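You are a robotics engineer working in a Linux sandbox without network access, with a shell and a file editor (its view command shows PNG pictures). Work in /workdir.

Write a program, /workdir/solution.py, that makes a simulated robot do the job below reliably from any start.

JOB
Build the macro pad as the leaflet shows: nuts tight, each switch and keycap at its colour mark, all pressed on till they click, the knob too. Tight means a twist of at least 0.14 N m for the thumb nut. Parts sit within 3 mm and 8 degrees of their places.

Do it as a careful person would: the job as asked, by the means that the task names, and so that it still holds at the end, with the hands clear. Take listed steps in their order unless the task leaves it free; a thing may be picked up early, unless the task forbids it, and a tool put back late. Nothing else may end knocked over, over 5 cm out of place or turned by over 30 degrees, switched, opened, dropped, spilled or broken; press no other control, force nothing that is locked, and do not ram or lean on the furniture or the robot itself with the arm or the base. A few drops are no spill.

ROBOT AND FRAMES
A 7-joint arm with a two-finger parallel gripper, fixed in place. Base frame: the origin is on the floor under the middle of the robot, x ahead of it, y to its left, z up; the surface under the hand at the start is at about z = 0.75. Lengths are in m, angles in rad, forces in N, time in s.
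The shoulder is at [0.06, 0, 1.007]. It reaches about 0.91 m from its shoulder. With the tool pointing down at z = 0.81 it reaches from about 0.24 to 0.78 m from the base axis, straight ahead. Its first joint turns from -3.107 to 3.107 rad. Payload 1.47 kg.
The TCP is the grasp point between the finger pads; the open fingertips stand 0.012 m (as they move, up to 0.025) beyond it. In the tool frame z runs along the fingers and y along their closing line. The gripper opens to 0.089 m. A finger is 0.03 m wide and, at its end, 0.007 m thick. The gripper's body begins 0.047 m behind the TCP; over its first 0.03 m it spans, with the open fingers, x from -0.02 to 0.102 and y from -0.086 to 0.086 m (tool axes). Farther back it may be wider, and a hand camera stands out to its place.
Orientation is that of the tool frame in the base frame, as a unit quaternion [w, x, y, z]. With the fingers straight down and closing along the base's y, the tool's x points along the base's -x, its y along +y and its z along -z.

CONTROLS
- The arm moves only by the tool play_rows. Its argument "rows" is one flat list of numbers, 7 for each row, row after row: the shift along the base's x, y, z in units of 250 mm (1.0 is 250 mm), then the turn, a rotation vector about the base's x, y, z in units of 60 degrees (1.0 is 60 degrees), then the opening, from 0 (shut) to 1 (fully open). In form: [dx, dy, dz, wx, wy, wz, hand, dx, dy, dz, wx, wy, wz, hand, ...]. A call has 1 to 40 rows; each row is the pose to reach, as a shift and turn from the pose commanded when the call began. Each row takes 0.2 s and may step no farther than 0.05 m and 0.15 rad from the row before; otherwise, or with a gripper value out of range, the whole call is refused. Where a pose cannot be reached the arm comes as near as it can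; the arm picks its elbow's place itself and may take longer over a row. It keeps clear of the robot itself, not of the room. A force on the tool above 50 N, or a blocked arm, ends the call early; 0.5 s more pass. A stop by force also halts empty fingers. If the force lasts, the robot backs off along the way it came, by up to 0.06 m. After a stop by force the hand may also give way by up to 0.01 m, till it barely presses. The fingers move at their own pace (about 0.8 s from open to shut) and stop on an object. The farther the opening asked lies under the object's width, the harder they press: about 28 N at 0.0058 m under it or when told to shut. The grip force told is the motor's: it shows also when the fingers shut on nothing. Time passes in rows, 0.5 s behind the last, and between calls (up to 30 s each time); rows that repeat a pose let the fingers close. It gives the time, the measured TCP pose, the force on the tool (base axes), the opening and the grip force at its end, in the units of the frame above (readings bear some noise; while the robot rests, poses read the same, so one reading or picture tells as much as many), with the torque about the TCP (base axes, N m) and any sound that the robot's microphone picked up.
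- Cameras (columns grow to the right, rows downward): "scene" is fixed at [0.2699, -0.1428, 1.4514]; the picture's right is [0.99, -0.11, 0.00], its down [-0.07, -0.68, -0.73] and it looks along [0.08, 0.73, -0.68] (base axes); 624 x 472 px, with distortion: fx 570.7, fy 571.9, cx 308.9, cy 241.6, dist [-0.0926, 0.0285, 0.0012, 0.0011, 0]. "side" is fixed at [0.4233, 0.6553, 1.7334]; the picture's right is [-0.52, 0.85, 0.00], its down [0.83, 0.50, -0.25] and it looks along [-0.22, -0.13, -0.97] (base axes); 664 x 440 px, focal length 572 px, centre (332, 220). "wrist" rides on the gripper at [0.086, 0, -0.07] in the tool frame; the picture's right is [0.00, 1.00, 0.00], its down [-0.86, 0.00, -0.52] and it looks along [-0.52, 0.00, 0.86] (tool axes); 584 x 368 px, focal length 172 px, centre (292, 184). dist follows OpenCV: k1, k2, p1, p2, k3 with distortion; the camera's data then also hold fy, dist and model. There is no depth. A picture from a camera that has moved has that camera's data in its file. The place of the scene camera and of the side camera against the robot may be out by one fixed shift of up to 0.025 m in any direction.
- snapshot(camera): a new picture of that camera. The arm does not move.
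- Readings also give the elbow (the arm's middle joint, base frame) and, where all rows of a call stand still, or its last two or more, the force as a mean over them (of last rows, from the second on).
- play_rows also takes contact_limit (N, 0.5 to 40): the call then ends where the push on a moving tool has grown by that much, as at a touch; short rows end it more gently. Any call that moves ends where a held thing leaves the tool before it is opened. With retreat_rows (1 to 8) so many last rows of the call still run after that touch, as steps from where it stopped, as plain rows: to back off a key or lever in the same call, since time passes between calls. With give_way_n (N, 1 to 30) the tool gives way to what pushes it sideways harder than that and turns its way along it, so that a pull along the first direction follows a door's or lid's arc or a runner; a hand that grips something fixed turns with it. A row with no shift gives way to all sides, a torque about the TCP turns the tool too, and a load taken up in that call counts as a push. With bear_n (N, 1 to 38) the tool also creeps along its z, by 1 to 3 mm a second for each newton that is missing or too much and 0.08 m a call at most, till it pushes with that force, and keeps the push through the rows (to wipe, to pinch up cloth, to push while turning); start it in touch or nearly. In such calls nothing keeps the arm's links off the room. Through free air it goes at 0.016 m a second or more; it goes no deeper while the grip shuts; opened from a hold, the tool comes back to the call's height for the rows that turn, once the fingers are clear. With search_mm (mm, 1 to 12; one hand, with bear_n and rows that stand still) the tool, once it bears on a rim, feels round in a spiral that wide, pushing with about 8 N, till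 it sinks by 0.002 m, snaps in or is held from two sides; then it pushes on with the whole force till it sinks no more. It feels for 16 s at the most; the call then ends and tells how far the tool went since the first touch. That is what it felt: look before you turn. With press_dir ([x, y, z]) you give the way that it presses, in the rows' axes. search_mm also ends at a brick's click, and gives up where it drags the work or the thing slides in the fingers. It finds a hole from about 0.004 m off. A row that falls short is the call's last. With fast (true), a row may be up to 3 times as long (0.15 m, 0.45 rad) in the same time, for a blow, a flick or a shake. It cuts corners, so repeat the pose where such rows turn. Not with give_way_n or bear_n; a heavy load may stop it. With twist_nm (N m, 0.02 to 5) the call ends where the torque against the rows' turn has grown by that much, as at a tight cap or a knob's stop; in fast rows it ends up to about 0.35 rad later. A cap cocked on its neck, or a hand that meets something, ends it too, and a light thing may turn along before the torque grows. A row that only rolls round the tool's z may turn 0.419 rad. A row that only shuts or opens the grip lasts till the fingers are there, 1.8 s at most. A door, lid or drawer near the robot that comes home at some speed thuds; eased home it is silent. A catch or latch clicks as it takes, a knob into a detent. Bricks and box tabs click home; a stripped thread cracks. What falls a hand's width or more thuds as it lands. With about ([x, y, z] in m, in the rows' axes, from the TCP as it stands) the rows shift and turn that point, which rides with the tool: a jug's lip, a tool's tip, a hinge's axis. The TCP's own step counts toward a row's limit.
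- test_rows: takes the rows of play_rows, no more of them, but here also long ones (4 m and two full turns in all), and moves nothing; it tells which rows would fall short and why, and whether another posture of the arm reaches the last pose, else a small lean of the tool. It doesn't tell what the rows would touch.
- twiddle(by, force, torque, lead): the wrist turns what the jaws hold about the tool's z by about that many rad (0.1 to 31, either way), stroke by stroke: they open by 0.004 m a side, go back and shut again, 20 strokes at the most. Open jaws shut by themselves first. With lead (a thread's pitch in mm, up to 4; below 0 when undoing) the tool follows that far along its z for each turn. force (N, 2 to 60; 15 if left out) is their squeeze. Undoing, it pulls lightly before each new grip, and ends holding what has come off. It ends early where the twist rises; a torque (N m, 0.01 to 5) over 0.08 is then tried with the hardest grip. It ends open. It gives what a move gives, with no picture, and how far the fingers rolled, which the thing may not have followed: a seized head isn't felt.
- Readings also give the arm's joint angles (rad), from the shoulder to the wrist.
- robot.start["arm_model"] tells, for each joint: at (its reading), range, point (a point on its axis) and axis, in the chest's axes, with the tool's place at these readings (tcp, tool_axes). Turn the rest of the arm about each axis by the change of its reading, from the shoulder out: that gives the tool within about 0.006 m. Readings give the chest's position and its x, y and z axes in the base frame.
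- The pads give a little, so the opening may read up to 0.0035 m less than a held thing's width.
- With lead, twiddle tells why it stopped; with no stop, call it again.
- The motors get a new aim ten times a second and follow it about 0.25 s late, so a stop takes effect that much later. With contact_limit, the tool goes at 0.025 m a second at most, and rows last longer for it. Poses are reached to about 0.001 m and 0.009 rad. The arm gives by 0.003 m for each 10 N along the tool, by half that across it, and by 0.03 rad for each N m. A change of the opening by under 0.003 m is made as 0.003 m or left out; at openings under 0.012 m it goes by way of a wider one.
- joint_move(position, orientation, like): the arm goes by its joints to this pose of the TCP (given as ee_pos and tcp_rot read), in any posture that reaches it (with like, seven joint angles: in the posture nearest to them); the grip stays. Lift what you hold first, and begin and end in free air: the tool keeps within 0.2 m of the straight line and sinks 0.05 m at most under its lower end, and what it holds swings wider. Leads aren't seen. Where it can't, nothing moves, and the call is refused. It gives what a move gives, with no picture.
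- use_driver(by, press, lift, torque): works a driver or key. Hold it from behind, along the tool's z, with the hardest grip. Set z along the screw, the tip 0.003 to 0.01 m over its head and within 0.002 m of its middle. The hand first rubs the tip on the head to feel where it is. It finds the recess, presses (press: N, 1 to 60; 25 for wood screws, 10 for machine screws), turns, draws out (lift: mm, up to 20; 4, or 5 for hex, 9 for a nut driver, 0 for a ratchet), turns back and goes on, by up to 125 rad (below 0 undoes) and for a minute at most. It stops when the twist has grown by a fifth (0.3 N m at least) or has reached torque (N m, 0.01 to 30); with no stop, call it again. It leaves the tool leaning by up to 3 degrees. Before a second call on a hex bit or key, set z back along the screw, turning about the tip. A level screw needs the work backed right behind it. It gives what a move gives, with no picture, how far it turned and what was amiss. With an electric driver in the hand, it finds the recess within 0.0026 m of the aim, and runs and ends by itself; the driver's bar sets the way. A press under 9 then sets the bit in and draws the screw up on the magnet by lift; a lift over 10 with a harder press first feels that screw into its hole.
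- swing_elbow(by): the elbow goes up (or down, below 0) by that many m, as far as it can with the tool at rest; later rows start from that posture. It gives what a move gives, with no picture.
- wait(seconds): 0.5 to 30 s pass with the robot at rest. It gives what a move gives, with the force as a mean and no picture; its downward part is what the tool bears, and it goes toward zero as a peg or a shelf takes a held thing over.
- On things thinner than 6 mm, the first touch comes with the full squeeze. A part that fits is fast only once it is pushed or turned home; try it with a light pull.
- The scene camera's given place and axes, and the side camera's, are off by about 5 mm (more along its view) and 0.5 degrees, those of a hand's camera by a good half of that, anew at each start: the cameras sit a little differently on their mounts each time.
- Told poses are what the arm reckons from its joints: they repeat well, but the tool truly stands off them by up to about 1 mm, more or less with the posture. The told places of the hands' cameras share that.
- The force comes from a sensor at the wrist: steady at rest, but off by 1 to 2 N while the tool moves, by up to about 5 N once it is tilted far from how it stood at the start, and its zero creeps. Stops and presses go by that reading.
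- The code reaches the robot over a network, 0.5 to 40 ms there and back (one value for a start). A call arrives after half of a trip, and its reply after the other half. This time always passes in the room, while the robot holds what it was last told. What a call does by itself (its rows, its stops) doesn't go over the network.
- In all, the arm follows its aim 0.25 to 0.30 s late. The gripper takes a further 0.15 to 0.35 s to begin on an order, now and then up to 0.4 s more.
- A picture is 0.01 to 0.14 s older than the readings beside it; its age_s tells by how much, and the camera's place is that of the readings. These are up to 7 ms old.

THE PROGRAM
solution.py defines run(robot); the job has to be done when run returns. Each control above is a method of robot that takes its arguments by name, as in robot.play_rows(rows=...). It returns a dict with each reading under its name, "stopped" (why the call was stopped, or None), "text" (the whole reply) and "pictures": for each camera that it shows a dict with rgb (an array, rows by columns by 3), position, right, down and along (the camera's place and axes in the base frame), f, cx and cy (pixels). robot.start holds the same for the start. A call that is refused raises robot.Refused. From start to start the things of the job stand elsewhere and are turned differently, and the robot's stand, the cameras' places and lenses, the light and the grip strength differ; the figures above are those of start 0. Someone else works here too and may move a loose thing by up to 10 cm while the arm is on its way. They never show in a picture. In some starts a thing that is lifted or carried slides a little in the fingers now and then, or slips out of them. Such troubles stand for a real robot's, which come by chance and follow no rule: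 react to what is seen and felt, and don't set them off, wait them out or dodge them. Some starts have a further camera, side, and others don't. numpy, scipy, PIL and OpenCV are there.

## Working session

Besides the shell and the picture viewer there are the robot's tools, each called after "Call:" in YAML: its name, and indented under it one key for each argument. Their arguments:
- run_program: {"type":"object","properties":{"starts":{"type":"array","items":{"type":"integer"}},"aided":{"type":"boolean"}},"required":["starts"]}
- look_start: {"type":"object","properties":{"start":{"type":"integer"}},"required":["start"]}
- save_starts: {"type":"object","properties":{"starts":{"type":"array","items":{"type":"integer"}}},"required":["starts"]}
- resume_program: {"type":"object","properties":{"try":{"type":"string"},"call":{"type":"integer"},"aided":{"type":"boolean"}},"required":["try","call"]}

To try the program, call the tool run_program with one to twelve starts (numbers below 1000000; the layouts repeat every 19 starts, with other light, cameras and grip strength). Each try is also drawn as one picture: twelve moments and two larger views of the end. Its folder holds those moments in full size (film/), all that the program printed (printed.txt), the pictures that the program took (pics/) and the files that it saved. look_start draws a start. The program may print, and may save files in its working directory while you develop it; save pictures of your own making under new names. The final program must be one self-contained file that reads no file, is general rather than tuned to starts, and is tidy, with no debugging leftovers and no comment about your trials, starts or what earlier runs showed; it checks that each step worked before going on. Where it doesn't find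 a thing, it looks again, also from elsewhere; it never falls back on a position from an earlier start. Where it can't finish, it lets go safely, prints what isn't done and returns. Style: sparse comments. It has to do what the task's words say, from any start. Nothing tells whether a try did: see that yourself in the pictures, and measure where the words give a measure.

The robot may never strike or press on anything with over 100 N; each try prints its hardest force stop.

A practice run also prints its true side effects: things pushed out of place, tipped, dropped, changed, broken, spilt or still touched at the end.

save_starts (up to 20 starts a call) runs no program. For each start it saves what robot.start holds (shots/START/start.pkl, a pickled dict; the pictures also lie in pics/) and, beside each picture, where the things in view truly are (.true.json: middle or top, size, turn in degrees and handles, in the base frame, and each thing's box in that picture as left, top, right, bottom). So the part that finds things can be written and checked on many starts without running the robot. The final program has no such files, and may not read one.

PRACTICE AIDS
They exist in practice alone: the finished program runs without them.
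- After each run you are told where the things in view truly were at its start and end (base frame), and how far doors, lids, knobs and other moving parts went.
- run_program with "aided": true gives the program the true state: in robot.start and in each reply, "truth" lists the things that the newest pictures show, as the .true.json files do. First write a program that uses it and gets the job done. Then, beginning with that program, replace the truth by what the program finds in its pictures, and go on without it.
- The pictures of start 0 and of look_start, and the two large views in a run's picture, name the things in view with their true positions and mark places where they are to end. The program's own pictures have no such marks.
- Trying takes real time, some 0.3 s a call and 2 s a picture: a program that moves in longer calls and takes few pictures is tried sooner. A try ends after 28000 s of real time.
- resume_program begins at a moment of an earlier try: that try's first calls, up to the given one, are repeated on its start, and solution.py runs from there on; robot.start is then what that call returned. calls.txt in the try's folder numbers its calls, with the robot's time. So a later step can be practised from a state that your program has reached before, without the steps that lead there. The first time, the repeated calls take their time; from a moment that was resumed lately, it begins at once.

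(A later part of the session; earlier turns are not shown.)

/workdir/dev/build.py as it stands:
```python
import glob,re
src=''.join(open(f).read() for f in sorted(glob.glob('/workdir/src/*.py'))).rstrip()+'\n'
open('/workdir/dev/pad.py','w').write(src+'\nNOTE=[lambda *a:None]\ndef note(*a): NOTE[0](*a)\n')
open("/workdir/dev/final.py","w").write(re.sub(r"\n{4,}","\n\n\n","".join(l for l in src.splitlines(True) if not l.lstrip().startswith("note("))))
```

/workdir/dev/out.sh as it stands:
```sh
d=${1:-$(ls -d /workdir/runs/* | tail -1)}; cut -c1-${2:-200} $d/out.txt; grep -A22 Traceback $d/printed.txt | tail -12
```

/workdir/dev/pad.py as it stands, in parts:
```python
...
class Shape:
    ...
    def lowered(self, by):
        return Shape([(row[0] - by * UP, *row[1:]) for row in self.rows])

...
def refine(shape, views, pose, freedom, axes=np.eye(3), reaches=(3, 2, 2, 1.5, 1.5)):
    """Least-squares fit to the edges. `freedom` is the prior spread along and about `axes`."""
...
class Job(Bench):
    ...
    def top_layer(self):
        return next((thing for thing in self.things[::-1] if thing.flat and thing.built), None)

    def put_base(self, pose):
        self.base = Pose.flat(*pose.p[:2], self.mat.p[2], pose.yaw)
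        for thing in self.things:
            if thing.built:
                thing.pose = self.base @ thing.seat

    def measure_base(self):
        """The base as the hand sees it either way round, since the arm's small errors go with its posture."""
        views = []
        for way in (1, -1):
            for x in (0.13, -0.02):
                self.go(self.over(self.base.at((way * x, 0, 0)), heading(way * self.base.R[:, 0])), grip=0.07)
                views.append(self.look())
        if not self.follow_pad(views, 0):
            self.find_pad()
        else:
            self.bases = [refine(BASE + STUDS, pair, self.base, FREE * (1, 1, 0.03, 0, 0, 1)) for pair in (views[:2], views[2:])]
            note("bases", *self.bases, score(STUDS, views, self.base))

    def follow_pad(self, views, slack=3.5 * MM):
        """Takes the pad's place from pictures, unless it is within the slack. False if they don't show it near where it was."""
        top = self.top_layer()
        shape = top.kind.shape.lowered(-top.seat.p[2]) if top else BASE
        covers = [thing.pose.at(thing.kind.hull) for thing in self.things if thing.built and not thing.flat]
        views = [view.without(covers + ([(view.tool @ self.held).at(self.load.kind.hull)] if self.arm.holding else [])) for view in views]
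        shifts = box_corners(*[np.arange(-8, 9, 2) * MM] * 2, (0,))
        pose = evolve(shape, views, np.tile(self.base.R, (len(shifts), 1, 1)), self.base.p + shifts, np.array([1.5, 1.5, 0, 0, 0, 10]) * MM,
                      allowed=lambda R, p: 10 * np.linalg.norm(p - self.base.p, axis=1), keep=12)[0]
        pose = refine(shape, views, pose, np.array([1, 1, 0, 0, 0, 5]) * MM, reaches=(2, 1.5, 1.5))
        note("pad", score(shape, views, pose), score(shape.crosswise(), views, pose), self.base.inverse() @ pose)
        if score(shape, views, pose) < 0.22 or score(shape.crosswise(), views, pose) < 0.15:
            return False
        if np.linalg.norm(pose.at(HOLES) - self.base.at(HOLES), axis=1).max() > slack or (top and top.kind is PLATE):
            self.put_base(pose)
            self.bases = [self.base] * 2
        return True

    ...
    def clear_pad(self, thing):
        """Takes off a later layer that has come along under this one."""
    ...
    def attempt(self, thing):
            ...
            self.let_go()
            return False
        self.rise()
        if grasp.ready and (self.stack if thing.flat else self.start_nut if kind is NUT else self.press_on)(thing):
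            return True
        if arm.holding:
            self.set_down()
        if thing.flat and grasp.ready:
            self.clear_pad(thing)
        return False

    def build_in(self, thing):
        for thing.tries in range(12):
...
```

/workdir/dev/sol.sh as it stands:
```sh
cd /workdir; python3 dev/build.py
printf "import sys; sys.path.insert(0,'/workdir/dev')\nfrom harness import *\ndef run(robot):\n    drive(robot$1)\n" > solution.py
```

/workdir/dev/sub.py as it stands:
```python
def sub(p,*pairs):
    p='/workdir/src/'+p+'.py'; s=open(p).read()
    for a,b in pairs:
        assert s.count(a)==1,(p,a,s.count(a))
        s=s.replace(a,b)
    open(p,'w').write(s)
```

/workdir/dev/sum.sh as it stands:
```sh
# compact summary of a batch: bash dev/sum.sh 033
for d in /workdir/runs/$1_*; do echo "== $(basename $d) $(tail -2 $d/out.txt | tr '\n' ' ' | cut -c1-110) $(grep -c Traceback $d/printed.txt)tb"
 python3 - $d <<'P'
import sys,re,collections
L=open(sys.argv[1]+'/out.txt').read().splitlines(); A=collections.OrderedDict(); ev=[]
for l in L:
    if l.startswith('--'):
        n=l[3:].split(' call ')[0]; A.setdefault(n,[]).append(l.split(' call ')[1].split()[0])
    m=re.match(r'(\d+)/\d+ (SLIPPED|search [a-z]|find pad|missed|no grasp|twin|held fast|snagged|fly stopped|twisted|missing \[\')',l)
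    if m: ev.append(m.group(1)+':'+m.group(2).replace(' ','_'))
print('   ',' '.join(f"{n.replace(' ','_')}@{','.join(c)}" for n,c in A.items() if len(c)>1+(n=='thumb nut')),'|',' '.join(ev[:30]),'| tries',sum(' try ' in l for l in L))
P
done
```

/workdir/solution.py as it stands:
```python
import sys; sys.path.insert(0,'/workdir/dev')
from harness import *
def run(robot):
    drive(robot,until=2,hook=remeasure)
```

```bash
cd /workdir && for d in runs/050*; do bash dev/out.sh $d 150 | grep "DIFF\|bases\|try\|BUILT\|missing\|missed\|grasp\|Error"; echo; done
```

```text
27/12 missing []
36/16 bases [459.1 445.9 755.4]y-44.8t[0 0] [459.5 445.4 756]y-45.0t[0 0] 0.30
40/18 grasp True 0.84 0.35 54.0m 64.0m [7.3 0 25.6]y180.0t[0 16]v
58/21 try [0 0 0]mm [-0.2 0.1 -11.4]y0.4t[0.1 0.4] [0.4 -0.8 0.6] False
65/23 try [0.1 -0.3 -0.2]mm [0.3 -0.6 -11.1]y-0.1t[-0.1 0.1] [0.2 0 -0.1] False
73/26 BUILT circuit board
82/30 bases [459.4 444.2 758.1]y-44.9t[0 0] [459.7 444.1 757.9]y-45.1t[0 0] 0.43
DIFF [1.4 -1 2.7]y-0.1t[0 0] [1.1 -0.8 1.9]y-0.1t[0 0]
86/32 grasp True 0.0m 1.00 54.0m 64.0m [0 0 18.8]y180.0t[0 -0]v
104/35 try [0 0 0]mm [-0.1 0.8 -0.8]y-0.1t[0.1 0.1] [0.3 0.1 -0.1] True
109/35 try [-0.2 -0.3 0.2]mm [-0.2 0 -9]y0.1t[0 0.1] [0.4 -0.1 -0.1] False
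117/38 BUILT spacer
126/42 bases [460.4 446 756]y-44.9t[0 0] [460.6 445.5 755.9]y-45.0t[0 0] 0.12
DIFF [0.8 1 0.6]y-0.1t[0 0] [0.8 0.8 -0.1]y0.0t[0 0]

27/12 missing ['switch plate']
36/16 bases [421.8 481.7 754.4]y-44.9t[0 0] [422.7 481.6 755.1]y-44.9t[0 0] 0.32
40/18 grasp True 0.84 0.35 54.0m 64.0m [7.5 0 26]y-180.0t[-0 16]v
53/21 try [0 0 0]mm [-0.7 0.1 -11]y-0.0t[0.1 0] [1.1 -0.8 0.3] False
61/24 BUILT circuit board
70/28 bases [421.8 482 757.3]y-44.9t[0 0] [422.7 481.8 757.3]y-45.0t[0 0] 0.48
DIFF [-0.1 0.2 2.9]y-0.0t[0 0] [-0.1 0.1 2.2]y-0.2t[0 0]
74/30 grasp True 0.0m 0.48 54.0m 64.0m [0 0 22.6]y180.0t[-0 0]v
89/33 try [0 0 0]mm [-0.6 0 -8.9]y-0.1t[-0.2 -0.1] [0.3 -0.1 -0.2] False
97/36 BUILT spacer
106/40 bases [423.6 482.2 754.9]y-45.1t[0 0] [423.4 483.2 755]y-45.1t[0 0] 0.18
DIFF [0.9 1.7 0.6]y-0.2t[0 0] [-0.6 1.6 -0.1]y-0.2t[0 0]

27/12 missing ['switch plate']
36/16 bases [422.9 481 755.1]y-45.0t[0 0] [424.5 479.7 755.1]y-45.0t[0 0] 0.30
40/18 grasp True 0.84 0.35 54.0m 64.0m [7.5 -0 26]y180.0t[0 16]v
55/21 try [0 0 0]mm [-0.4 0.3 -11.2]y-0.1t[-0.1 -0.2] [0.2 -0.2 -0.7] False
63/24 BUILT circuit board
72/28 bases [423.4 481 757.3]y-45.0t[0 0] [424.4 480.2 757.4]y-45.2t[0 0] 0.39
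DIFF [0.3 0.3 2.2]y-0.0t[0 0] [-0.4 0.3 2.3]y-0.2t[0 0]
76/30 grasp True 0.0m 0.48 54.0m 64.0m [0 0 22.6]y180.0t[0 -0]v
91/33 try [0 0 0]mm [-0.3 0.3 -8.7]y0.1t[-0.1 -0.3] [0.1 0.4 -0.7] False
99/36 BUILT spacer
108/40 bases [425.7 481.7 755.2]y-45.0t[0 0] [424 478.5 755]y-44.7t[0 0] 0.13
DIFF [1.4 2.5 0.1]y-0.0t[0 0] [0.5 -1.1 -0]y0.3t[0 0]
```

```bash
cd /workdir && python3 - <<'E'
import sys; sys.path.insert(0,'dev')
from sub import sub
sub('i_job',('''    def put_base(self, pose):
''','''    def pad_shape(self):
        top = self.top_layer()
        return top.kind.shape.lowered(-top.seat.p[2]) if top else BASE

    def put_base(self, pose):
'''),
("refine(BASE + STUDS, pair, self.base,","refine(self.pad_shape() + STUDS, pair, self.base,"),
('''        top = self.top_layer()
        shape = top.kind.shape.lowered(-top.seat.p[2]) if top else BASE
        covers''','''        top, shape = self.top_layer(), self.pad_shape()
        covers'''),
('''            self.clear_pad(thing)
''','''            self.clear_pad(thing)
            if self.bases[0] is self.bases[1]:
                self.measure_base()
'''))
E
bash dev/sol.sh ""
```

```text
(no output)
```

Call:
run_program:
  starts: [201,152,153,156,158,161]

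```text
start 201: the program ran to its end; ended at 1095 s after 668 calls; force stops 0; side effects: none; picture: runs/051_start201/film.png
truly, at the start (base frame, m): circuit board middle [0.163, 0.61, 0.775], turned -47.0 degrees; spacer frame middle [0.119, 0.543, 0.766], turned -45.0 degrees; switch plate middle [0.18, 0.605, 0.765], turned -45.0 degrees; thumb nut middle [0.543, 0.362, 0.761], turned -45.0 degrees; thumb nut middle [0.579, 0.288, 0.761], turned 75.0 degrees; red key switch middle [0.379, 0.355, 0.764], turned -107.0 degrees; orange key switch middle [0.3, 0.477, 0.764], turned -45.0 degrees; yellow key switch middle [0.477, 0.301, 0.764], turned -45.0 degrees; green key switch middle [0.336, 0.457, 0.764], turned 101.0 degrees; blue key switch middle [0.431, 0.318, 0.764], turned 109.0 degrees; purple key switch middle [0.409, 0.424, 0.764], turned -153.0 degrees; red keycap middle [0.286, 0.393, 0.761], turned -45.0 degrees; orange keycap middle [0.385, 0.258, 0.761], turned 172.0 degrees; yellow keycap middle [0.254, 0.337, 0.759], turned -177.0 degrees; green keycap middle [0.402, 0.214, 0.761], turned -13.0 degrees; blue keycap middle [0.208, 0.395, 0.761], turned 62.0 degrees
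truly, at the end (base frame, m): circuit board middle [0.423, 0.48, 0.779], turned -45.0 degrees; spacer frame middle [0.423, 0.48, 0.774], turned -44.0 degrees; switch plate middle [0.423, 0.481, 0.776], turned -44.0 degrees; thumb nut middle [0.5, 0.415, 0.783], turned 29.0 degrees; thumb nut middle [0.357, 0.557, 0.783], turned 27.0 degrees; red key switch middle [0.371, 0.531, 0.78], turned 46.0 degrees; orange key switch middle [0.387, 0.515, 0.78], turned 46.0 degrees; yellow key switch middle [0.403, 0.5, 0.78], turned -45.0 degrees; green key switch middle [0.419, 0.484, 0.78], turned -134.0 degrees; blue key switch middle [0.435, 0.468, 0.78], turned 136.0 degrees; purple key switch middle [0.452, 0.452, 0.78], turned -44.0 degrees; red keycap middle [0.371, 0.531, 0.79], turned -45.0 degrees; orange keycap middle [0.387, 0.515, 0.79], turned -134.0 degrees; yellow keycap middle [0.403, 0.5, 0.79], turned -45.0 degrees; green keycap middle [0.419, 0.484, 0.79], turned 136.0 degrees; blue keycap middle [0.436, 0.468, 0.79], turned 47.0 degrees

start 152: the program ran to its end; ended at 1192 s after 758 calls; force stops 0; side effects: none; picture: runs/051_start152/film.png
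truly, at the start (base frame, m): circuit board middle [0.084, 0.786, 0.774], turned -50.0 degrees; spacer frame middle [0.011, 0.687, 0.763], turned 132.0 degrees; switch plate middle [0.11, 0.675, 0.765], turned -45.0 degrees; thumb nut middle [0.467, 0.409, 0.761], turned 160.0 degrees; thumb nut middle [0.547, 0.437, 0.76], turned 124.0 degrees; red key switch middle [0.336, 0.442, 0.764], turned -45.0 degrees; orange key switch middle [0.2, 0.568, 0.764], turned 44.0 degrees; yellow key switch middle [0.426, 0.385, 0.764], turned 155.0 degrees; green key switch middle [0.301, 0.525, 0.764], turned 54.0 degrees; blue key switch middle [0.371, 0.407, 0.764], turned -45.0 degrees; purple key switch middle [0.336, 0.493, 0.764], turned 35.0 degrees; red keycap middle [0.231, 0.43, 0.761], turned -146.0 degrees; orange keycap middle [0.34, 0.374, 0.761], turned -176.0 degrees; yellow keycap middle [0.228, 0.358, 0.759], turned 158.0 degrees; green keycap middle [0.321, 0.267, 0.759], turned -67.0 degrees; blue keycap middle [0.243, 0.504, 0.761], turned -131.0 degrees
truly, at the end (base frame, m): circuit board middle [0.354, 0.552, 0.779], turned -45.0 degrees; spacer frame middle [0.354, 0.552, 0.774], turned -45.0 degrees; switch plate middle [0.355, 0.552, 0.776], turned -45.0 degrees; thumb nut middle [0.432, 0.487, 0.783], turned -116.0 degrees; thumb nut middle [0.289, 0.629, 0.783], turned -43.0 degrees; red key switch middle [0.304, 0.603, 0.78], turned -45.0 degrees; orange key switch middle [0.32, 0.587, 0.78], turned 45.0 degrees; yellow key switch middle [0.336, 0.571, 0.78], turned -135.0 degrees; green key switch middle [0.352, 0.555, 0.78], turned 135.0 degrees; blue key switch middle [0.368, 0.54, 0.78], turned -45.0 degrees; purple key switch middle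 [0.384, 0.524, 0.78], turned 136.0 degrees; red keycap middle [0.304, 0.603, 0.79], turned -134.0 degrees; orange keycap middle [0.32, 0.587, 0.79], turned -45.0 degrees; yellow keycap middle [0.336, 0.571, 0.79], turned -45.0 degrees; green keycap middle [0.352, 0.555, 0.79], turned -44.0 degrees; blue keycap middle [0.368, 0.54, 0.79], turned -135.0 degrees

start 153: the program ran to its end; ended at 1156 s after 717 calls; force stops 0; side effects: none; picture: runs/051_start153/film.png
truly, at the start (base frame, m): circuit board middle [0.253, 0.667, 0.773], turned 143.0 degrees; spacer frame middle [0.225, 0.579, 0.766], turned -45.0 degrees; switch plate middle [0.21, 0.674, 0.764], turned 134.0 degrees; thumb nut middle [0.649, 0.398, 0.761], turned -45.0 degrees; thumb nut middle [0.66, 0.31, 0.761], turned -51.0 degrees; red key switch middle [0.525, 0.418, 0.764], turned -123.0 degrees; orange key switch middle [0.374, 0.561, 0.764], turned 92.0 degrees; yellow key switch middle [0.583, 0.336, 0.764], turned -45.0 degrees; green key switch middle [0.425, 0.477, 0.764], turned 47.0 degrees; blue key switch middle [0.548, 0.325, 0.764], turned 151.0 degrees; purple key switch middle [0.477, 0.442, 0.764], turned -45.0 degrees; red keycap middle [0.385, 0.455, 0.761], turned -152.0 degrees; orange keycap middle [0.474, 0.287, 0.761], turned 3.0 degrees; yellow keycap middle [0.438, 0.407, 0.761], turned 30.0 degrees; green keycap middle [0.534, 0.287, 0.761], turned -45.0 degrees; blue keycap middle [0.334, 0.434, 0.761], turned -17.0 degrees
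truly, at the end (base frame, m): circuit board middle [0.531, 0.516, 0.779], turned -45.0 degrees; spacer frame middle [0.531, 0.516, 0.774], turned -45.0 degrees; switch plate middle [0.531, 0.516, 0.776], turned -45.0 degrees; thumb nut middle [0.607, 0.45, 0.783], turned 23.0 degrees; thumb nut middle [0.465, 0.594, 0.783], turned 34.0 degrees; red key switch middle [0.48, 0.567, 0.78], turned 45.0 degrees; orange key switch middle [0.496, 0.551, 0.78], turned 135.0 degrees; yellow key switch middle [0.512, 0.535, 0.78], turned 135.0 degrees; green key switch middle [0.527, 0.519, 0.78], turned 45.0 degrees; blue key switch middle [0.543, 0.503, 0.78], turned -136.0 degrees; purple key switch middle [0.559, 0.487, 0.78], turned 135.0 degrees; red keycap middle [0.48, 0.567, 0.79], turned -135.0 degrees; orange keycap middle [0.496, 0.551, 0.79], turned 45.0 degrees; yellow keycap middle [0.512, 0.535, 0.79], turned 45.0 degrees; green keycap middle [0.527, 0.519, 0.79], turned 135.0 degrees; blue keycap middle [0.543, 0.503, 0.79], turned 134.0 degrees

start 156: the program ran to its end; ended at 355 s after 253 calls; force stops 0; side effects: none; picture: runs/051_start156/film.png
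truly, at the start (base frame, m): circuit board middle [0.255, 0.619, 0.773], turned 131.0 degrees; spacer frame middle [0.235, 0.455, 0.764], turned 135.0 degrees; switch plate middle [0.215, 0.569, 0.765], turned -45.0 degrees; thumb nut middle [0.564, 0.328, 0.761], turned 115.0 degrees; thumb nut middle [0.635, 0.346, 0.76], turned -157.0 degrees; red key switch middle [0.442, 0.336, 0.764], turned -45.0 degrees; orange key switch middle [0.351, 0.481, 0.764], turned 32.0 degrees; yellow key switch middle [0.513, 0.265, 0.764], turned -45.0 degrees; green key switch middle [0.385, 0.403, 0.764], turned 44.0 degrees; blue key switch middle [0.512, 0.31, 0.764], turned 132.0 degrees; purple key switch middle [0.438, 0.398, 0.764], turned -114.0 degrees; red keycap middle [0.345, 0.385, 0.761], turned -66.0 degrees; orange keycap middle [0.428, 0.251, 0.761], turned -45.0 degrees; yellow keycap middle [0.329, 0.265, 0.76], turned -86.0 degrees; green keycap middle [0.451, 0.205, 0.761], turned -148.0 degrees; blue keycap middle [0.279, 0.343, 0.761], turned 139.0 degrees
truly, at the end (base frame, m): circuit board middle [0.252, 0.621, 0.773], turned 133.0 degrees; spacer frame middle [0.235, 0.454, 0.763], turned 135.0 degrees; switch plate middle [0.216, 0.569, 0.765], turned -45.0 degrees; thumb nut middle [0.564, 0.328, 0.761], turned 115.0 degrees; thumb nut middle [0.635, 0.347, 0.76], turned -156.0 degrees; red key switch middle [0.442, 0.336, 0.764], turned -45.0 degrees; orange key switch middle [0.351, 0.481, 0.764], turned 32.0 degrees; yellow key switch middle [0.513, 0.265, 0.764], turned -45.0 degrees; green key switch middle [0.385, 0.403, 0.764], turned 44.0 degrees; blue key switch middle [0.512, 0.31, 0.764], turned 132.0 degrees; purple key switch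 middle [0.438, 0.398, 0.764], turned -114.0 degrees; red keycap middle [0.346, 0.385, 0.761], turned -65.0 degrees; orange keycap middle [0.428, 0.251, 0.761], turned -45.0 degrees; yellow keycap middle [0.33, 0.267, 0.761], turned -84.0 degrees; green keycap middle [0.451, 0.205, 0.761], turned -148.0 degrees; blue keycap middle [0.279, 0.343, 0.761], turned 139.0 degrees

start 158: the program ran to its end; ended at 1567 s after 985 calls; force stops 0; side effects: none; picture: runs/051_start158/film.png
truly, at the start (base frame, m): circuit board middle [0.274, 0.586, 0.775], turned -40.0 degrees; spacer frame middle [0.213, 0.459, 0.766], turned 141.0 degrees; switch plate middle [0.251, 0.534, 0.765], turned -45.0 degrees; thumb nut middle [0.651, 0.301, 0.761], turned 12.0 degrees; thumb nut middle [0.656, 0.249, 0.761], turned -45.0 degrees; red key switch middle [0.52, 0.314, 0.764], turned -13.0 degrees; orange key switch middle [0.349, 0.419, 0.764], turned -131.0 degrees; yellow key switch middle [0.548, 0.23, 0.764], turned -45.0 degrees; green key switch middle [0.406, 0.371, 0.764], turned -45.0 degrees; blue key switch middle [0.513, 0.265, 0.764], turned -45.0 degrees; purple key switch middle [0.453, 0.32, 0.764], turned 78.0 degrees; red keycap middle [0.396, 0.327, 0.761], turned 141.0 degrees; orange keycap middle [0.455, 0.183, 0.761], turned -50.0 degrees; yellow keycap middle [0.357, 0.255, 0.761], turned -128.0 degrees; green keycap middle [0.457, 0.128, 0.759], turned -107.0 degrees; blue keycap middle [0.368, 0.362, 0.761], turned -26.0 degrees
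truly, at the end (base frame, m): circuit board middle [0.477, 0.376, 0.779], turned -51.0 degrees; spacer frame middle [0.477, 0.376, 0.773], turned -51.0 degrees; switch plate middle [0.477, 0.376, 0.776], turned -51.0 degrees; thumb nut middle [0.651, 0.301, 0.761], turned 12.0 degrees; thumb nut middle [0.606, 0.26, 0.761], turned 82.0 degrees; red key switch middle [0.491, 0.289, 0.764], turned -22.0 degrees; orange key switch middle [0.349, 0.419, 0.764], turned -131.0 degrees; yellow key switch middle [0.548, 0.231, 0.764], turned -45.0 degrees; green key switch middle [0.407, 0.372, 0.764], turned -45.0 degrees; blue key switch middle [0.513, 0.266, 0.764], turned -45.0 degrees; purple key switch middle [0.453, 0.321, 0.764], turned 78.0 degrees; red keycap middle [0.396, 0.327, 0.761], turned 141.0 degrees; orange keycap middle [0.456, 0.184, 0.761], turned -50.0 degrees; yellow keycap middle [0.357, 0.256, 0.761], turned -128.0 degrees; green keycap middle [0.453, 0.127, 0.755], turned -88.0 degrees; blue keycap middle [0.368, 0.363, 0.761], turned -26.0 degrees

start 161: the program ran to its end; ended at 2023 s after 1340 calls; force stops 0; side effects: none; picture: runs/051_start161/film.png
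truly, at the start (base frame, m): circuit board middle [0.167, 0.816, 0.774], turned -92.0 degrees; spacer frame middle [0.048, 0.63, 0.763], turned -44.0 degrees; switch plate middle [0.145, 0.711, 0.765], turned -45.0 degrees; thumb nut middle [0.502, 0.415, 0.761], turned 24.0 degrees; thumb nut middle [0.592, 0.398, 0.759], turned 116.0 degrees; red key switch middle [0.371, 0.477, 0.764], turned -45.0 degrees; orange key switch middle [0.265, 0.583, 0.764], turned -45.0 degrees; yellow key switch middle [0.434, 0.378, 0.764], turned -137.0 degrees; green key switch middle [0.308, 0.581, 0.764], turned -2.0 degrees; blue key switch middle [0.406, 0.442, 0.764], turned -45.0 degrees; purple key switch middle [0.323, 0.475, 0.764], turned -143.0 degrees; red keycap middle [0.251, 0.499, 0.761], turned -45.0 degrees; orange keycap middle [0.374, 0.352, 0.761], turned -34.0 degrees; yellow keycap middle [0.251, 0.409, 0.759], turned 48.0 degrees; green keycap middle [0.392, 0.316, 0.761], turned 5.0 degrees; blue keycap middle [0.151, 0.509, 0.759], turned 120.0 degrees
truly, at the end (base frame, m): circuit board middle [0.389, 0.586, 0.779], turned -45.0 degrees; spacer frame middle [0.39, 0.587, 0.774], turned -45.0 degrees; switch plate middle [0.389, 0.588, 0.776], turned -45.0 degrees; thumb nut middle [0.466, 0.521, 0.783], turned 103.0 degrees; thumb nut middle [0.323, 0.664, 0.783], turned 118.0 degrees; red key switch middle [0.338, 0.639, 0.78], turned 135.0 degrees; orange key switch middle [0.354, 0.623, 0.78], turned -135.0 degrees; yellow key switch middle [0.37, 0.607, 0.78], turned -45.0 degrees; green key switch middle [0.386, 0.591, 0.78], turned 45.0 degrees; blue key switch middle [0.402, 0.575, 0.78], turned -45.0 degrees; purple key switch middle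 [0.418, 0.559, 0.78], turned -135.0 degrees; red keycap middle [0.338, 0.639, 0.79], turned -45.0 degrees; orange keycap middle [0.354, 0.623, 0.79], turned 135.0 degrees; yellow keycap middle [0.37, 0.607, 0.79], turned -135.0 degrees; green keycap middle [0.386, 0.591, 0.79], turned 136.0 degrees; blue keycap middle [0.402, 0.575, 0.79], turned 134.0 degrees
```

```bash
cd /workdir && bash dev/sum.sh 051
```

```text
== 051_start152 ALL DONE end 758 816s  0tb
    circuit_board@36,48 spacer@78,88 thumb_nut@146,157,235,246 green_switch@433,446 yellow_keycap@574,596 green_keycap@620,639 knob@705,728 | 48:SLIPPED 87:missed 157:SLIPPED 246:SLIPPED 446:SLIPPED 576:twisted | tries 3
== 051_start153 ALL DONE end 717 802s  0tb
    switch_plate@91,131,143 knob@662,685 | 27:missing_[' 112:search_s 143:SLIPPED | tries 3
== 051_start156 STUCK the circuit board won't go on end 253 249s  0tb
    circuit_board@36,54,72,90,108,126,144,162,180,198,216,234 |  | tries 0
== 051_start158 STUCK the thumb nut won't go on end 985 1297s  0tb
    circuit_board@36,48 switch_plate@118,149 thumb_nut@153,215,282,374,393,415,474,496,744,858,950,969 | 47:missed 203:find_pad 393:twisted 415:twisted 478:search_t 533:find_pad 577:find_pad 621:find_pad 969:twisted 984:SLIPPED | tries 5
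== 051_start161 ALL DONE end 1340 1126s  0tb
    spacer@66,78 thumb_nut@152,232,251 orange_switch@363,528,597,780,958,979 yellow_keycap@1171,1190 blue_keycap@1236,1255 purple_keycap@1276,1295 | 78:SLIPPED 82:search_s 334:search_r 368:search_o 372:search_o 376:search_o 380:search_o 405:search_o 409:search_o 413:twin 413:search_o 417:search_o 442:search_o 446:search_o 450:twin 450:search_o 454:search_o 479:search_o 483:search_o 483:twisted 490:search_o 494:search_o 519:search_o 527:missed 533:search_o 537:search_o 541:search_o 545:search_o 570:search_o 574:search_o | tries 6
== 051_start201 ALL DONE end 668 802s  0tb
    yellow_keycap@534,553 | 27:missing_[' 109:search_s 492:search_r 597:twisted | tries 3
```

```bash
cd /workdir && bash dev/out.sh runs/051_start156 170 | grep -v "  #" | head -36; echo; bash dev/out.sh runs/051_start158 150 | grep -v "  #\|hover\|pull" | sed -n '1,12p;28,130p'
```

```text
0/0 mat [380 404 756]y-45.0t[0 0]
27/12 mat [356.4 427.7 755.5]y-45.0t[0 0] 0.83 [-4.1 -2.7 6.4]y-0.1t[-0.1 0.2]
27/12 circuit board 0.76 [254.4 618.8 762.6]y131.5t[-0.4 0.4]
27/12 spacer 0.88 [234.6 454.8 762.2]y134.9t[-7.2 5.5]
27/12 switch plate 0.58 [215.2 568.9 763.5]y-44.9t[-0.4 0.4]
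27/12 base 0.86 [458.8 445.2 755.5]y-45.0t[0 0]
27/12 missing []
36/16 pad 0.77 0.63 [-0.3 0.3 0]y0.1t[0 0]
36/16 bases [458.3 446.1 755.3]y-44.9t[0 0] [459.3 445.1 755.7]y-45.0t[0 0] 0.35
-- circuit board call 36 98s
40/18 confirm circuit board 0.81 [253.8 619.2 763.2]y131.6t[-0.1 -0.5]
40/18 grasp False 8.00 1.00 6.1m 16.1m [71.9 -0.1 30.9]y-90.0t[0.3 -0.4]v
43/19 hover 0.80 [-0.4 -0.1 -0]y0.1t[-0 -0]
45/19 gripped 6.1m [-0.4 -0.2 1] -0.3m
48/20 in hand 0.78 [0.6 -0.6 0.4]y0.2t[0.4 -1.1]
48/20 set down [203.7 673 796.7]y41.7t[0.3 -0.5]v
-- circuit board call 54 110s
58/22 confirm circuit board 0.81 [252.1 620.4 762.8]y131.4t[-0.2 0.2]
58/22 grasp False 8.00 1.00 6.0m 16.0m [72 0.1 30.9]y-90.0t[-0.3 0]v
61/23 hover 0.82 [-0.3 0.4 -0]y0.1t[0 0]
63/23 gripped 6.1m [-0.4 0 2.2] -0.2m
66/24 in hand 0.80 [0.2 -0.6 0.7]y-0.2t[-0.2 -0.3]
66/24 set down [204.7 673.6 797.6]y41.5t[0.4 -0.3]v
-- circuit board call 72 124s
76/26 confirm circuit board 0.82 [251.9 620.5 762.8]y131.6t[-0.2 -0.3]
76/26 grasp False 8.00 1.00 6.1m 16.1m [71.9 -0 30.9]y-90.0t[0.1 -0.4]v
79/27 hover 0.82 [0.2 0.2 0]y0.0t[-0 -0]
81/27 gripped 6.1m [0.2 0.4 2.6] -0.2m
84/28 in hand 0.77 [0.4 -0.6 0.7]y-0.1t[0.3 -0.4]
84/28 set down [204.5 673.4 797.3]y41.6t[0.6 -0.1]v
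-- circuit board call 90 137s
94/30 confirm circuit board 0.82 [251.7 620.3 762.9]y131.5t[-0.2 -0.3]
94/30 grasp False 8.00 1.00 6.1m 16.1m [71.9 -0 30.9]y-90.0t[0.1 -0.3]v
97/31 hover 0.81 [-0.2 -0.1 -0]y0.2t[-0 -0]
99/31 gripped 6.1m [-0.2 1 2.4] -0.1m
102/32 in hand 0.79 [0.2 -0.2 -0.1]y0.3t[0.5 -0.4]

0/0 mat [396 380 756]y-45.0t[0 0]
27/12 mat [393 392.5 754.8]y-45.0t[0 0] 0.78 [0.3 0.8 -2]y0.2t[0.2 0.2]
27/12 circuit board 0.76 [275 585.7 763.3]y-39.8t[-1.9 1.8]
27/12 spacer 0.89 [213.5 459 762.9]y140.9t[-0.5 0.4]
27/12 switch plate 0.59 [251.8 533.6 763]y-45.0t[-0.4 0.4]
27/12 base 0.87 [495.6 409.9 754.8]y-45.0t[0 0]
27/12 missing []
36/16 pad 0.75 0.68 [-0.6 0.2 0]y0.0t[0 0]
36/16 bases [494.3 411 753.9]y-44.9t[0 0] [496 409.8 754.5]y-45.0t[0 0] 0.29
-- circuit board call 36 92s
40/18 confirm circuit board 0.76 [275 585.6 763.2]y-39.7t[-0.9 0.8]
40/18 grasp True 0.84 0.35 54.0m 64.0m [7.4 0 26]y180.0t[0 16]v
82/29 confirm spacer 0.89 [213.6 459.1 762.7]y140.9t[-0.4 0.4]
82/29 grasp True 0.0m 1.00 54.0m 64.0m [0 0 18.8]y-180.0t[0 -0]v
88/30 gripped 54.0m [0.1 -0.3 1.1] 0.4m
94/31 pad 0.78 0.81 [0.8 0.1 0]y-0.1t[0 0]
98/32 in hand 0.87 [-0.2 0.7 -0.2]y-0.0t[1.2 -0.1]
100/32 try [0 0 0]mm [-0.4 0.5 0.8]y0.0t[-0.2 0.2] [0 0.4 -0.4] True
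105/32 try [0.2 -0.4 0.1]mm [0.1 0.2 1]y-0.1t[0.1 -0.1] [-0.1 0.5 -0.2] True
110/32 try [-0.8 -0.7 0.2]mm [-1.5 -0.7 -8.3]y-0.0t[0.4 0.2] [0.5 0.3 -0.6] False
111/33 in hand 0.85 [-0.2 -0.2 0.3]y-0.0t[0 0.1]
118/35 confirm spacer 0.88 [494.5 410.6 770.5]y-45.1t[-0.7 0.5]
118/35 BUILT spacer
-- switch plate call 118 149s
122/37 confirm switch plate 0.72 [252 533.9 762.8]y-45.0t[-0.2 0.4]
122/37 grasp True 0.0m 1.00 54.0m 64.0m [0 0 18.8]y-180.0t[0 0]v
127/38 gripped 54.0m [0.2 0.5 0.4] 0.1m
132/39 pad 0.90 0.90 [-0.3 -0.6 0]y-0.0t[0 0]
135/40 in hand 0.73 [0 0.7 0]y0.0t[-0 -0.1]
137/40 try [0 0 0]mm [0.1 0.3 -7.6]y-0.0t[0 -0.3] [0.1 0.1 -0.4] False
138/41 in hand 0.73 [0.5 0.2 -0.3]y-0.0t[0.1 0.1]
145/43 confirm switch plate 0.68 [496.1 409.9 774.3]y-44.9t[1.5 -1.5]
-- switch plate call 149 167s
153/47 confirm switch plate 0.72 [496.3 410.2 774.1]y-45.0t[0.2 -0.1]
153/47 BUILT switch plate
-- thumb nut call 153 169s
157/49 confirm thumb nut 0.88 [656.4 249.3 760.8]y0.0t[0 0]
157/49 grasp True 0.0m 0.62 21.5m 31.5m [0 0 22]y90.0t[0 0]v
162/50 gripped 21.3m [0.2 0.5 0.2] -0.4m
167/51 pad 0.70 0.48 [-0 -0.3 0]y-0.2t[0 0]
167/51 in hand 0.71 [-0.4 0.2 -0.4]y-0.0t[-0 -0]
173/51 nut on 1.4m [-0.1 0.5 0]
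174/51 pushed 1.4m [-0.5 -0.3 2.8]
176/51 turned 2.3m [-2.7 -0.6 2]
182/52 pad 0.25 -17.6m [2.2 -3.1 0]y0.1t[0 0]
203/62 find pad 0.70 [479.9 390.5 782.1]y-57.9t[-3.3 -1.9]
207/63 pad 0.41 0.32 [-4.2 5.9 0]y3.1t[0 0]
207/63 in hand 0.74 [2.7 0 2.4]y-0.0t[-0 0]
209/64 in hand 0.73 [-0.5 -0 -0.4]y-0.0t[-0 0]
209/64 set down [491 221.6 783.4]y27.2t[-0 0.1]v
-- thumb nut call 215 248s
219/66 confirm thumb nut 0.67 [491.5 221.4 760.3]y0.0t[0 0]
219/66 grasp True 0.0m 0.62 21.5m 31.5m [-0 0 22]y90.0t[0 0]v
224/67 gripped 21.3m [0 0 0.1] -0.3m
229/68 pad 0.42 0.35 [0.8 -0.5 0]y-0.0t[0 0]
229/68 in hand 0.82 [-0.6 0 -0.6]y-0.0t[0 0]
233/68 nut on -15.2m [1 0.4 0]
234/68 pushed -15.2m [-0.8 -0.1 4.4]
236/68 turned -15.1m [-0.5 -0.6 3]
244/69 pad 0.42 0.34 [-0.5 -0.8 0]y-0.4t[0 0]
244/69 in hand 0.76 [1.9 0.2 1.7]y0.0t[-0 0]
248/69 nut on -13.7m [0.2 0 -0.3]
249/69 pushed -13.5m [0 -0.8 2.6]
251/69 turned -13.3m [-0.2 -0.9 4.6]
259/70 pad 0.41 0.35 [0.3 -1.4 0]y-0.6t[0 0]
259/70 in hand 0.74 [-0 -0.1 -0.1]y0.0t[-0 0]
263/70 nut on -17.4m [0 0 0.9]
264/70 pushed -17.2m [0.4 0 1.4]
266/70 turned -16.6m [0.7 1.2 1.2]
274/71 pad 0.42 0.36 [-0.1 -0.1 0]y-0.1t[0 0]
274/71 in hand 0.73 [1 -0.1 0.9]y0.0t[-0 0]
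276/72 in hand 0.75 [0 0.2 0.1]y0.0t[-0 0]
276/72 set down [490.5 221.4 783.9]y27.2t[0 -0]v
-- thumb nut call 282 343s
286/74 confirm thumb nut 0.83 [492 221.9 761.2]y0.0t[0 0]
286/74 grasp True 0.0m 0.62 21.5m 31.5m [-0 0 22]y90.0t[0 0]v
291/75 gripped 21.6m [0.5 0.3 0.1] 0.2m
296/76 pad 0.42 0.34 [0 0.5 0]y0.2t[0 0]
296/76 in hand 0.81 [-0.3 0.2 -0.4]y0.0t[-0 -0]
300/76 nut on -14.8m [0.5 0.4 -0.3]
301/76 pushed -14.4m [0.1 1 2.2]
303/76 turned -14.4m [-0.3 -0.9 2.8]
311/77 pad 0.41 0.34 [0.2 -0.4 0]y-0.3t[0 0]
311/77 in hand 0.79 [-0.2 0 -0.3]y0.0t[-0 -0]
315/77 nut on -15.1m [0.3 0.2 -0.2]
316/77 pushed -14.8m [-0.3 0.2 1.8]
318/77 turned -14.7m [-1.2 -0.5 4.5]
326/78 pad 0.40 0.32 [-0.1 0.1 0]y0.0t[0 0]
326/78 in hand 0.79 [0.1 0 -0]y0.0t[0 -0]
330/78 nut on -16.2m [0.7 0.3 0.2]
331/78 pushed -16.2m [-0.1 0.1 2.1]
333/78 turned -16.0m [1.4 -0.3 2.7]
341/79 pad 0.41 0.34 [0.2 -0.5 0]y0.1t[0 0]
341/79 in hand 0.79 [0.1 0.1 -0]y0.0t[0 -0]
345/79 nut on -14.9m [0 -0.1 0.5]
346/79 pushed -14.7m [-1.4 -0.4 4]
348/79 turned -14.2m [-2.2 -0.7 6.6]
356/80 pad 0.42 0.35 [0.3 0.4 0]y-0.0t[0 0]
356/80 in hand 0.78 [-0.1 0.1 -0.2]y0.0t[0 -0]
360/80 nut on -16.1m [0.2 0 0.7]
361/80 pushed -15.9m [-0.4 -0.3 1.8]
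363/80 turned -15.4m [1.1 1.3 1.6]
368/81 in hand 0.72 [0.4 -0.2 0.4]y0.0t[-0 -0]
368/81 set down [576.9 278.6 781.9]y28.3t[-0.1 0.1]v
-- thumb nut call 374 472s
378/83 confirm thumb nut 0.84 [578.7 279.4 760.4]y0.0t[0 0]
378/83 grasp False 8.24 0.74 21.5m 31.5m [8 0 -20.5]y0.0t[0 0]
382/84 touched [0.2 0.5 -0.5]mm 1.1m
384/84 gripped 21.3m [0.2 -0.5 0.4] -0.2m
387/85 in hand 0.85 [0.4 -0.1 0.4]y0.0t[0 0]
387/85 set down [578.5 271.7 785.3]y27.7t[29.3 -55.8]v
-- thumb nut call 393 492s
393/85 twisted [0.6 0.6 -0.1 2.4 -0 -1 0.1]
396/85 untwisted [0.4 0.2 0.1 1.9 -0 1 -0]
400/87 confirm thumb nut 0.58 [587.3 275.7 766.1]y-60.0t[39.1 -70.1]
```

```bash
cd /workdir && bash dev/out.sh runs/051_start158 150 | awk '/^173\/51/,/^203\/62/' | head -24; ls runs/051_start158 | head -30
```

```text
173/51 nut on 1.4m [-0.1 0.5 0]
174/51 pushed 1.4m [-0.5 -0.3 2.8]
176/51 turned 2.3m [-2.7 -0.6 2]
177/51 pull [-0.8 2.2 -2.2]
182/52 pad 0.25 -17.6m [2.2 -3.1 0]y0.1t[0 0]
203/62 find pad 0.70 [479.9 390.5 782.1]y-57.9t[-3.3 -1.9]
calls.txt
ck_118.pkl
ck_149.pkl
ck_153.pkl
ck_215.pkl
ck_282.pkl
ck_36.pkl
ck_374.pkl
ck_393.pkl
ck_415.pkl
ck_474.pkl
ck_48.pkl
ck_496.pkl
ck_744.pkl
ck_78.pkl
ck_858.pkl
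ck_950.pkl
ck_969.pkl
film
film.png
out.txt
pics
printed.txt
rec.pkl
solution.py
```

View /workdir/runs/051_start158/film.png

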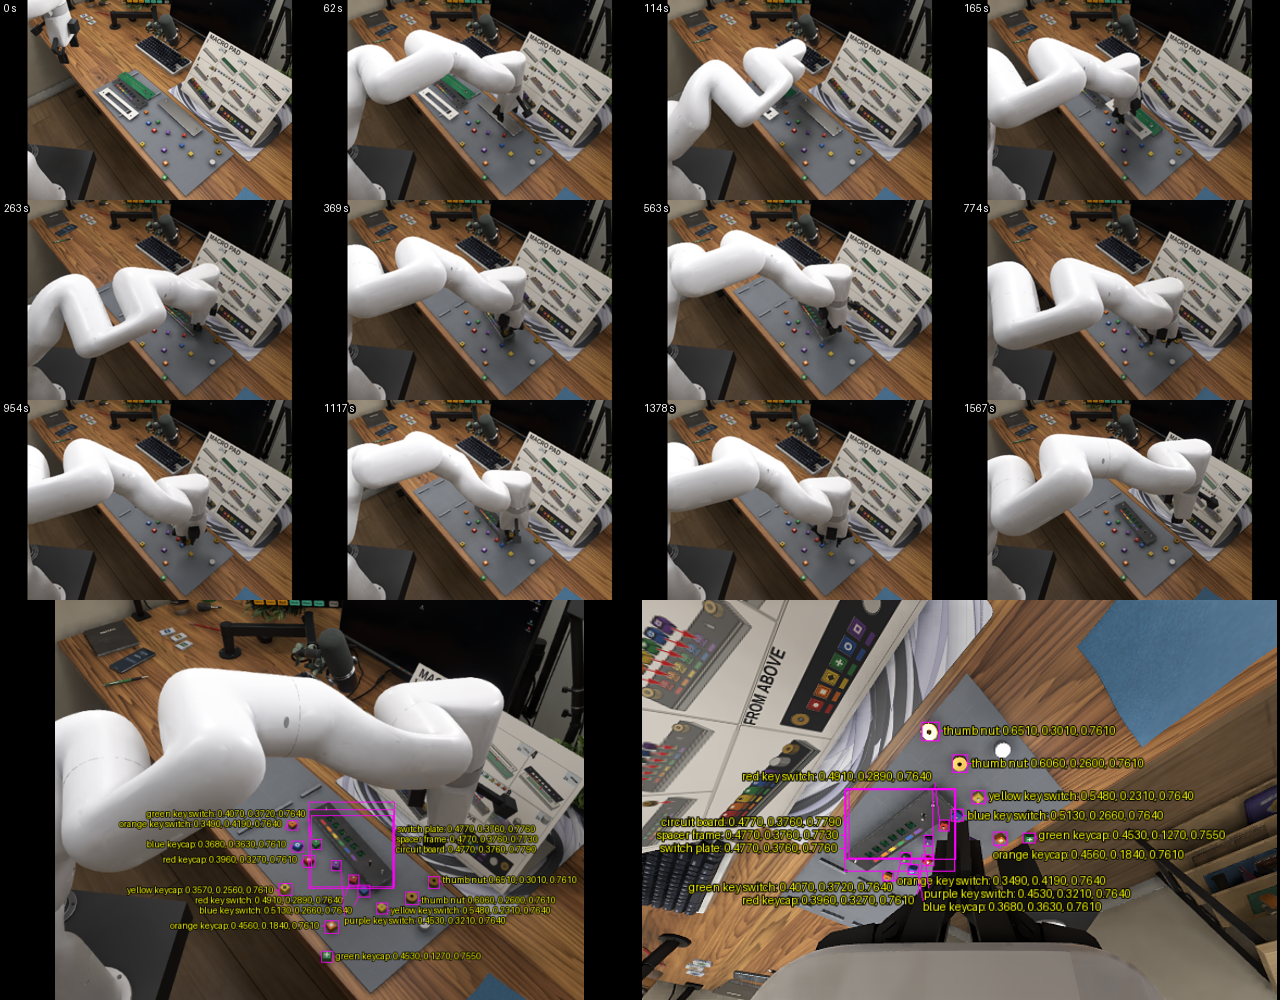

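```bash
cd /workdir && python3 - <<'E'
import glob,re,collections
H=collections.Counter()
for f in sorted(glob.glob('runs/03[2-5]_*/out.txt')+glob.glob('runs/04[36]_*/out.txt')+glob.glob('runs/051_*/out.txt')):
    seq=None;out=[]
    for l in open(f):
        if l.startswith('  #'): continue
        m=re.search(r' turned (\S+)m? \[(\S+) (\S+) (\S+)\]',l)
        if m: seq=[m[1],m[4],'|']; continue
        m=re.search(r' pull \[(\S+) (\S+) (\S+)\]',l)
        if m and seq is not None: seq.append(m[3]); continue
        if seq is not None:
            out.append(' '.join(seq)+(' OK' if ' stroke' in l else ' no')); seq=None
    if '043' not in f and '158' not in f: print(f[5:17],' ; '.join(out)[:230])
E
grep -n "^17[5-9]\|^18[0-3]" runs/051_start158/calls.txt | cut -c1-200
```

```text
032_start1/o 
032_start12/ 
032_start13/ 2.1m -3.1 | OK ; 2.3m 2.6 | -3.7 OK
032_start18/ 3.0m 1.3 | -0.9 no ; 0.2m -1.6 | -7.3 OK ; 1.8m -2.1 | -7.5 OK
032_start2/o 0.2m 3.3 | -0.1 no ; -0.2m 2.9 | -0.2 no ; 0.1m 2.6 | -0.5 no ; 3.1m 2.4 | -2.9 OK ; 2.9m 0.1 | -4.9 OK
032_start9/o 3.5m 1.5 | -2.7 OK ; 2.8m 0.4 | -3.9 OK
033_start100 
033_start101 
033_start102 
033_start103 2.7m -5.4 | OK ; 2.8m -4.7 | OK
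033_start104 2.7m 0.7 | -4 OK ; 3.0m 1.6 | -1.2 -5.8 OK
033_start105 
033_start106 2.2m 0.2 | -3 OK ; 2.3m -3.4 | OK
033_start107 2.2m -4.2 | OK ; 2.9m 0.7 | -0.8 -3.3 OK
033_start108 2.9m 0.6 | -0.8 -3.4 OK ; 2.6m 0.6 | -0.8 -3.4 OK
033_start109 
034_start114 0.5m 3.7 | 0.1 0.2 0.3 0.1 no ; 0.4m 3.2 | -0.3 -0.2 -0.1 -0.1 no ; 3.2m -5.3 | OK ; 2.9m -4.3 | OK
034_start115 3.0m 2.8 | -1.1 -6.3 OK ; 2.7m 3.2 | 1.2 -1.4 -6 OK
034_start117 2.7m 0.1 | -3.5 OK ; 2.2m 1 | -2.9 OK
034_start118 3.1m 1.1 | -0.6 -3 OK ; 2.6m 0.3 | -2.3 OK
034_start119 2.9m 1.1 | -2 -4.6 OK ; 2.3m 0.7 | -3.3 OK
034_start120 2.0m -2.9 | OK ; 1.8m 3.3 | -1.5 -6.7 OK
035_start117 2.4m -3.8 | OK ; 2.1m -5.1 | OK
035_start121 2.9m 2.9 | -1.4 -6.9 OK ; 2.7m 1.2 | -1.9 -7 OK
035_start124 2.8m 0.1 | -2.4 OK ; 2.6m 1.1 | -3.3 OK
035_start128 
035_start129 2.4m 0.1 | -4.9 OK ; 2.3m 3.1 | -1.9 -6.7 OK
035_start130 2.2m -1.8 | -7.4 OK ; 1.1m -0.7 | -4.2 OK
046_start131 2.5m -4.4 | OK ; 2.1m 1.3 | -0.1 -4.6 OK
046_start132 3.2m 0.6 | -0.4 -2.5 OK ; 1.7m -2.8 | OK
046_start135 2.9m 2.1 | -1.2 -4.3 OK ; 2.7m 1.9 | -0.8 -3.4 OK
046_start138 -1.2m 3.4 | 0.4 -0.1 -0.1 0.1 no ; -0.5m 2.6 | 0.4 0 0.3 -0.3 no ; -0.3m 2.6 | -0.2 -0.2 -0.6 -0.5 no ; 1.1m -2.7 | OK ; 3.1m -0.7 | -3.1 OK
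046_start141 2.6m 0.9 | -1.8 -6.5 OK ; 2.9m 0.2 | -2.5 OK
046_start144 
051_start152 2.0m -0.2 | -3.1 OK ; 1.7m -1.6 | -0.5 -0.9 -0.9 -0.2 no ; 3.2m -3.8 | OK
051_start153 2.7m 1.8 | -0.5 -3.2 OK ; 2.3m 2.1 | -2.6 OK
051_start156 
051_start161 2.7m -0.1 | -2.9 OK ; 2.4m 0.8 | -3.4 OK
051_start201 2.7m 2.3 | -0.6 -3.2 OK ; 1.8m -3 | OK
175:175 266.5 s play_rows
176:176 268.3 s play_rows
177:177 269.5 s play_rows
178:178 270.5 s play_rows
179:179 275.1 s play_rows
180:180 278.7 s play_rows
181:181 280.0 s play_rows
182:182 280.0 s snapshot
183:183 281.9 s play_rows
```

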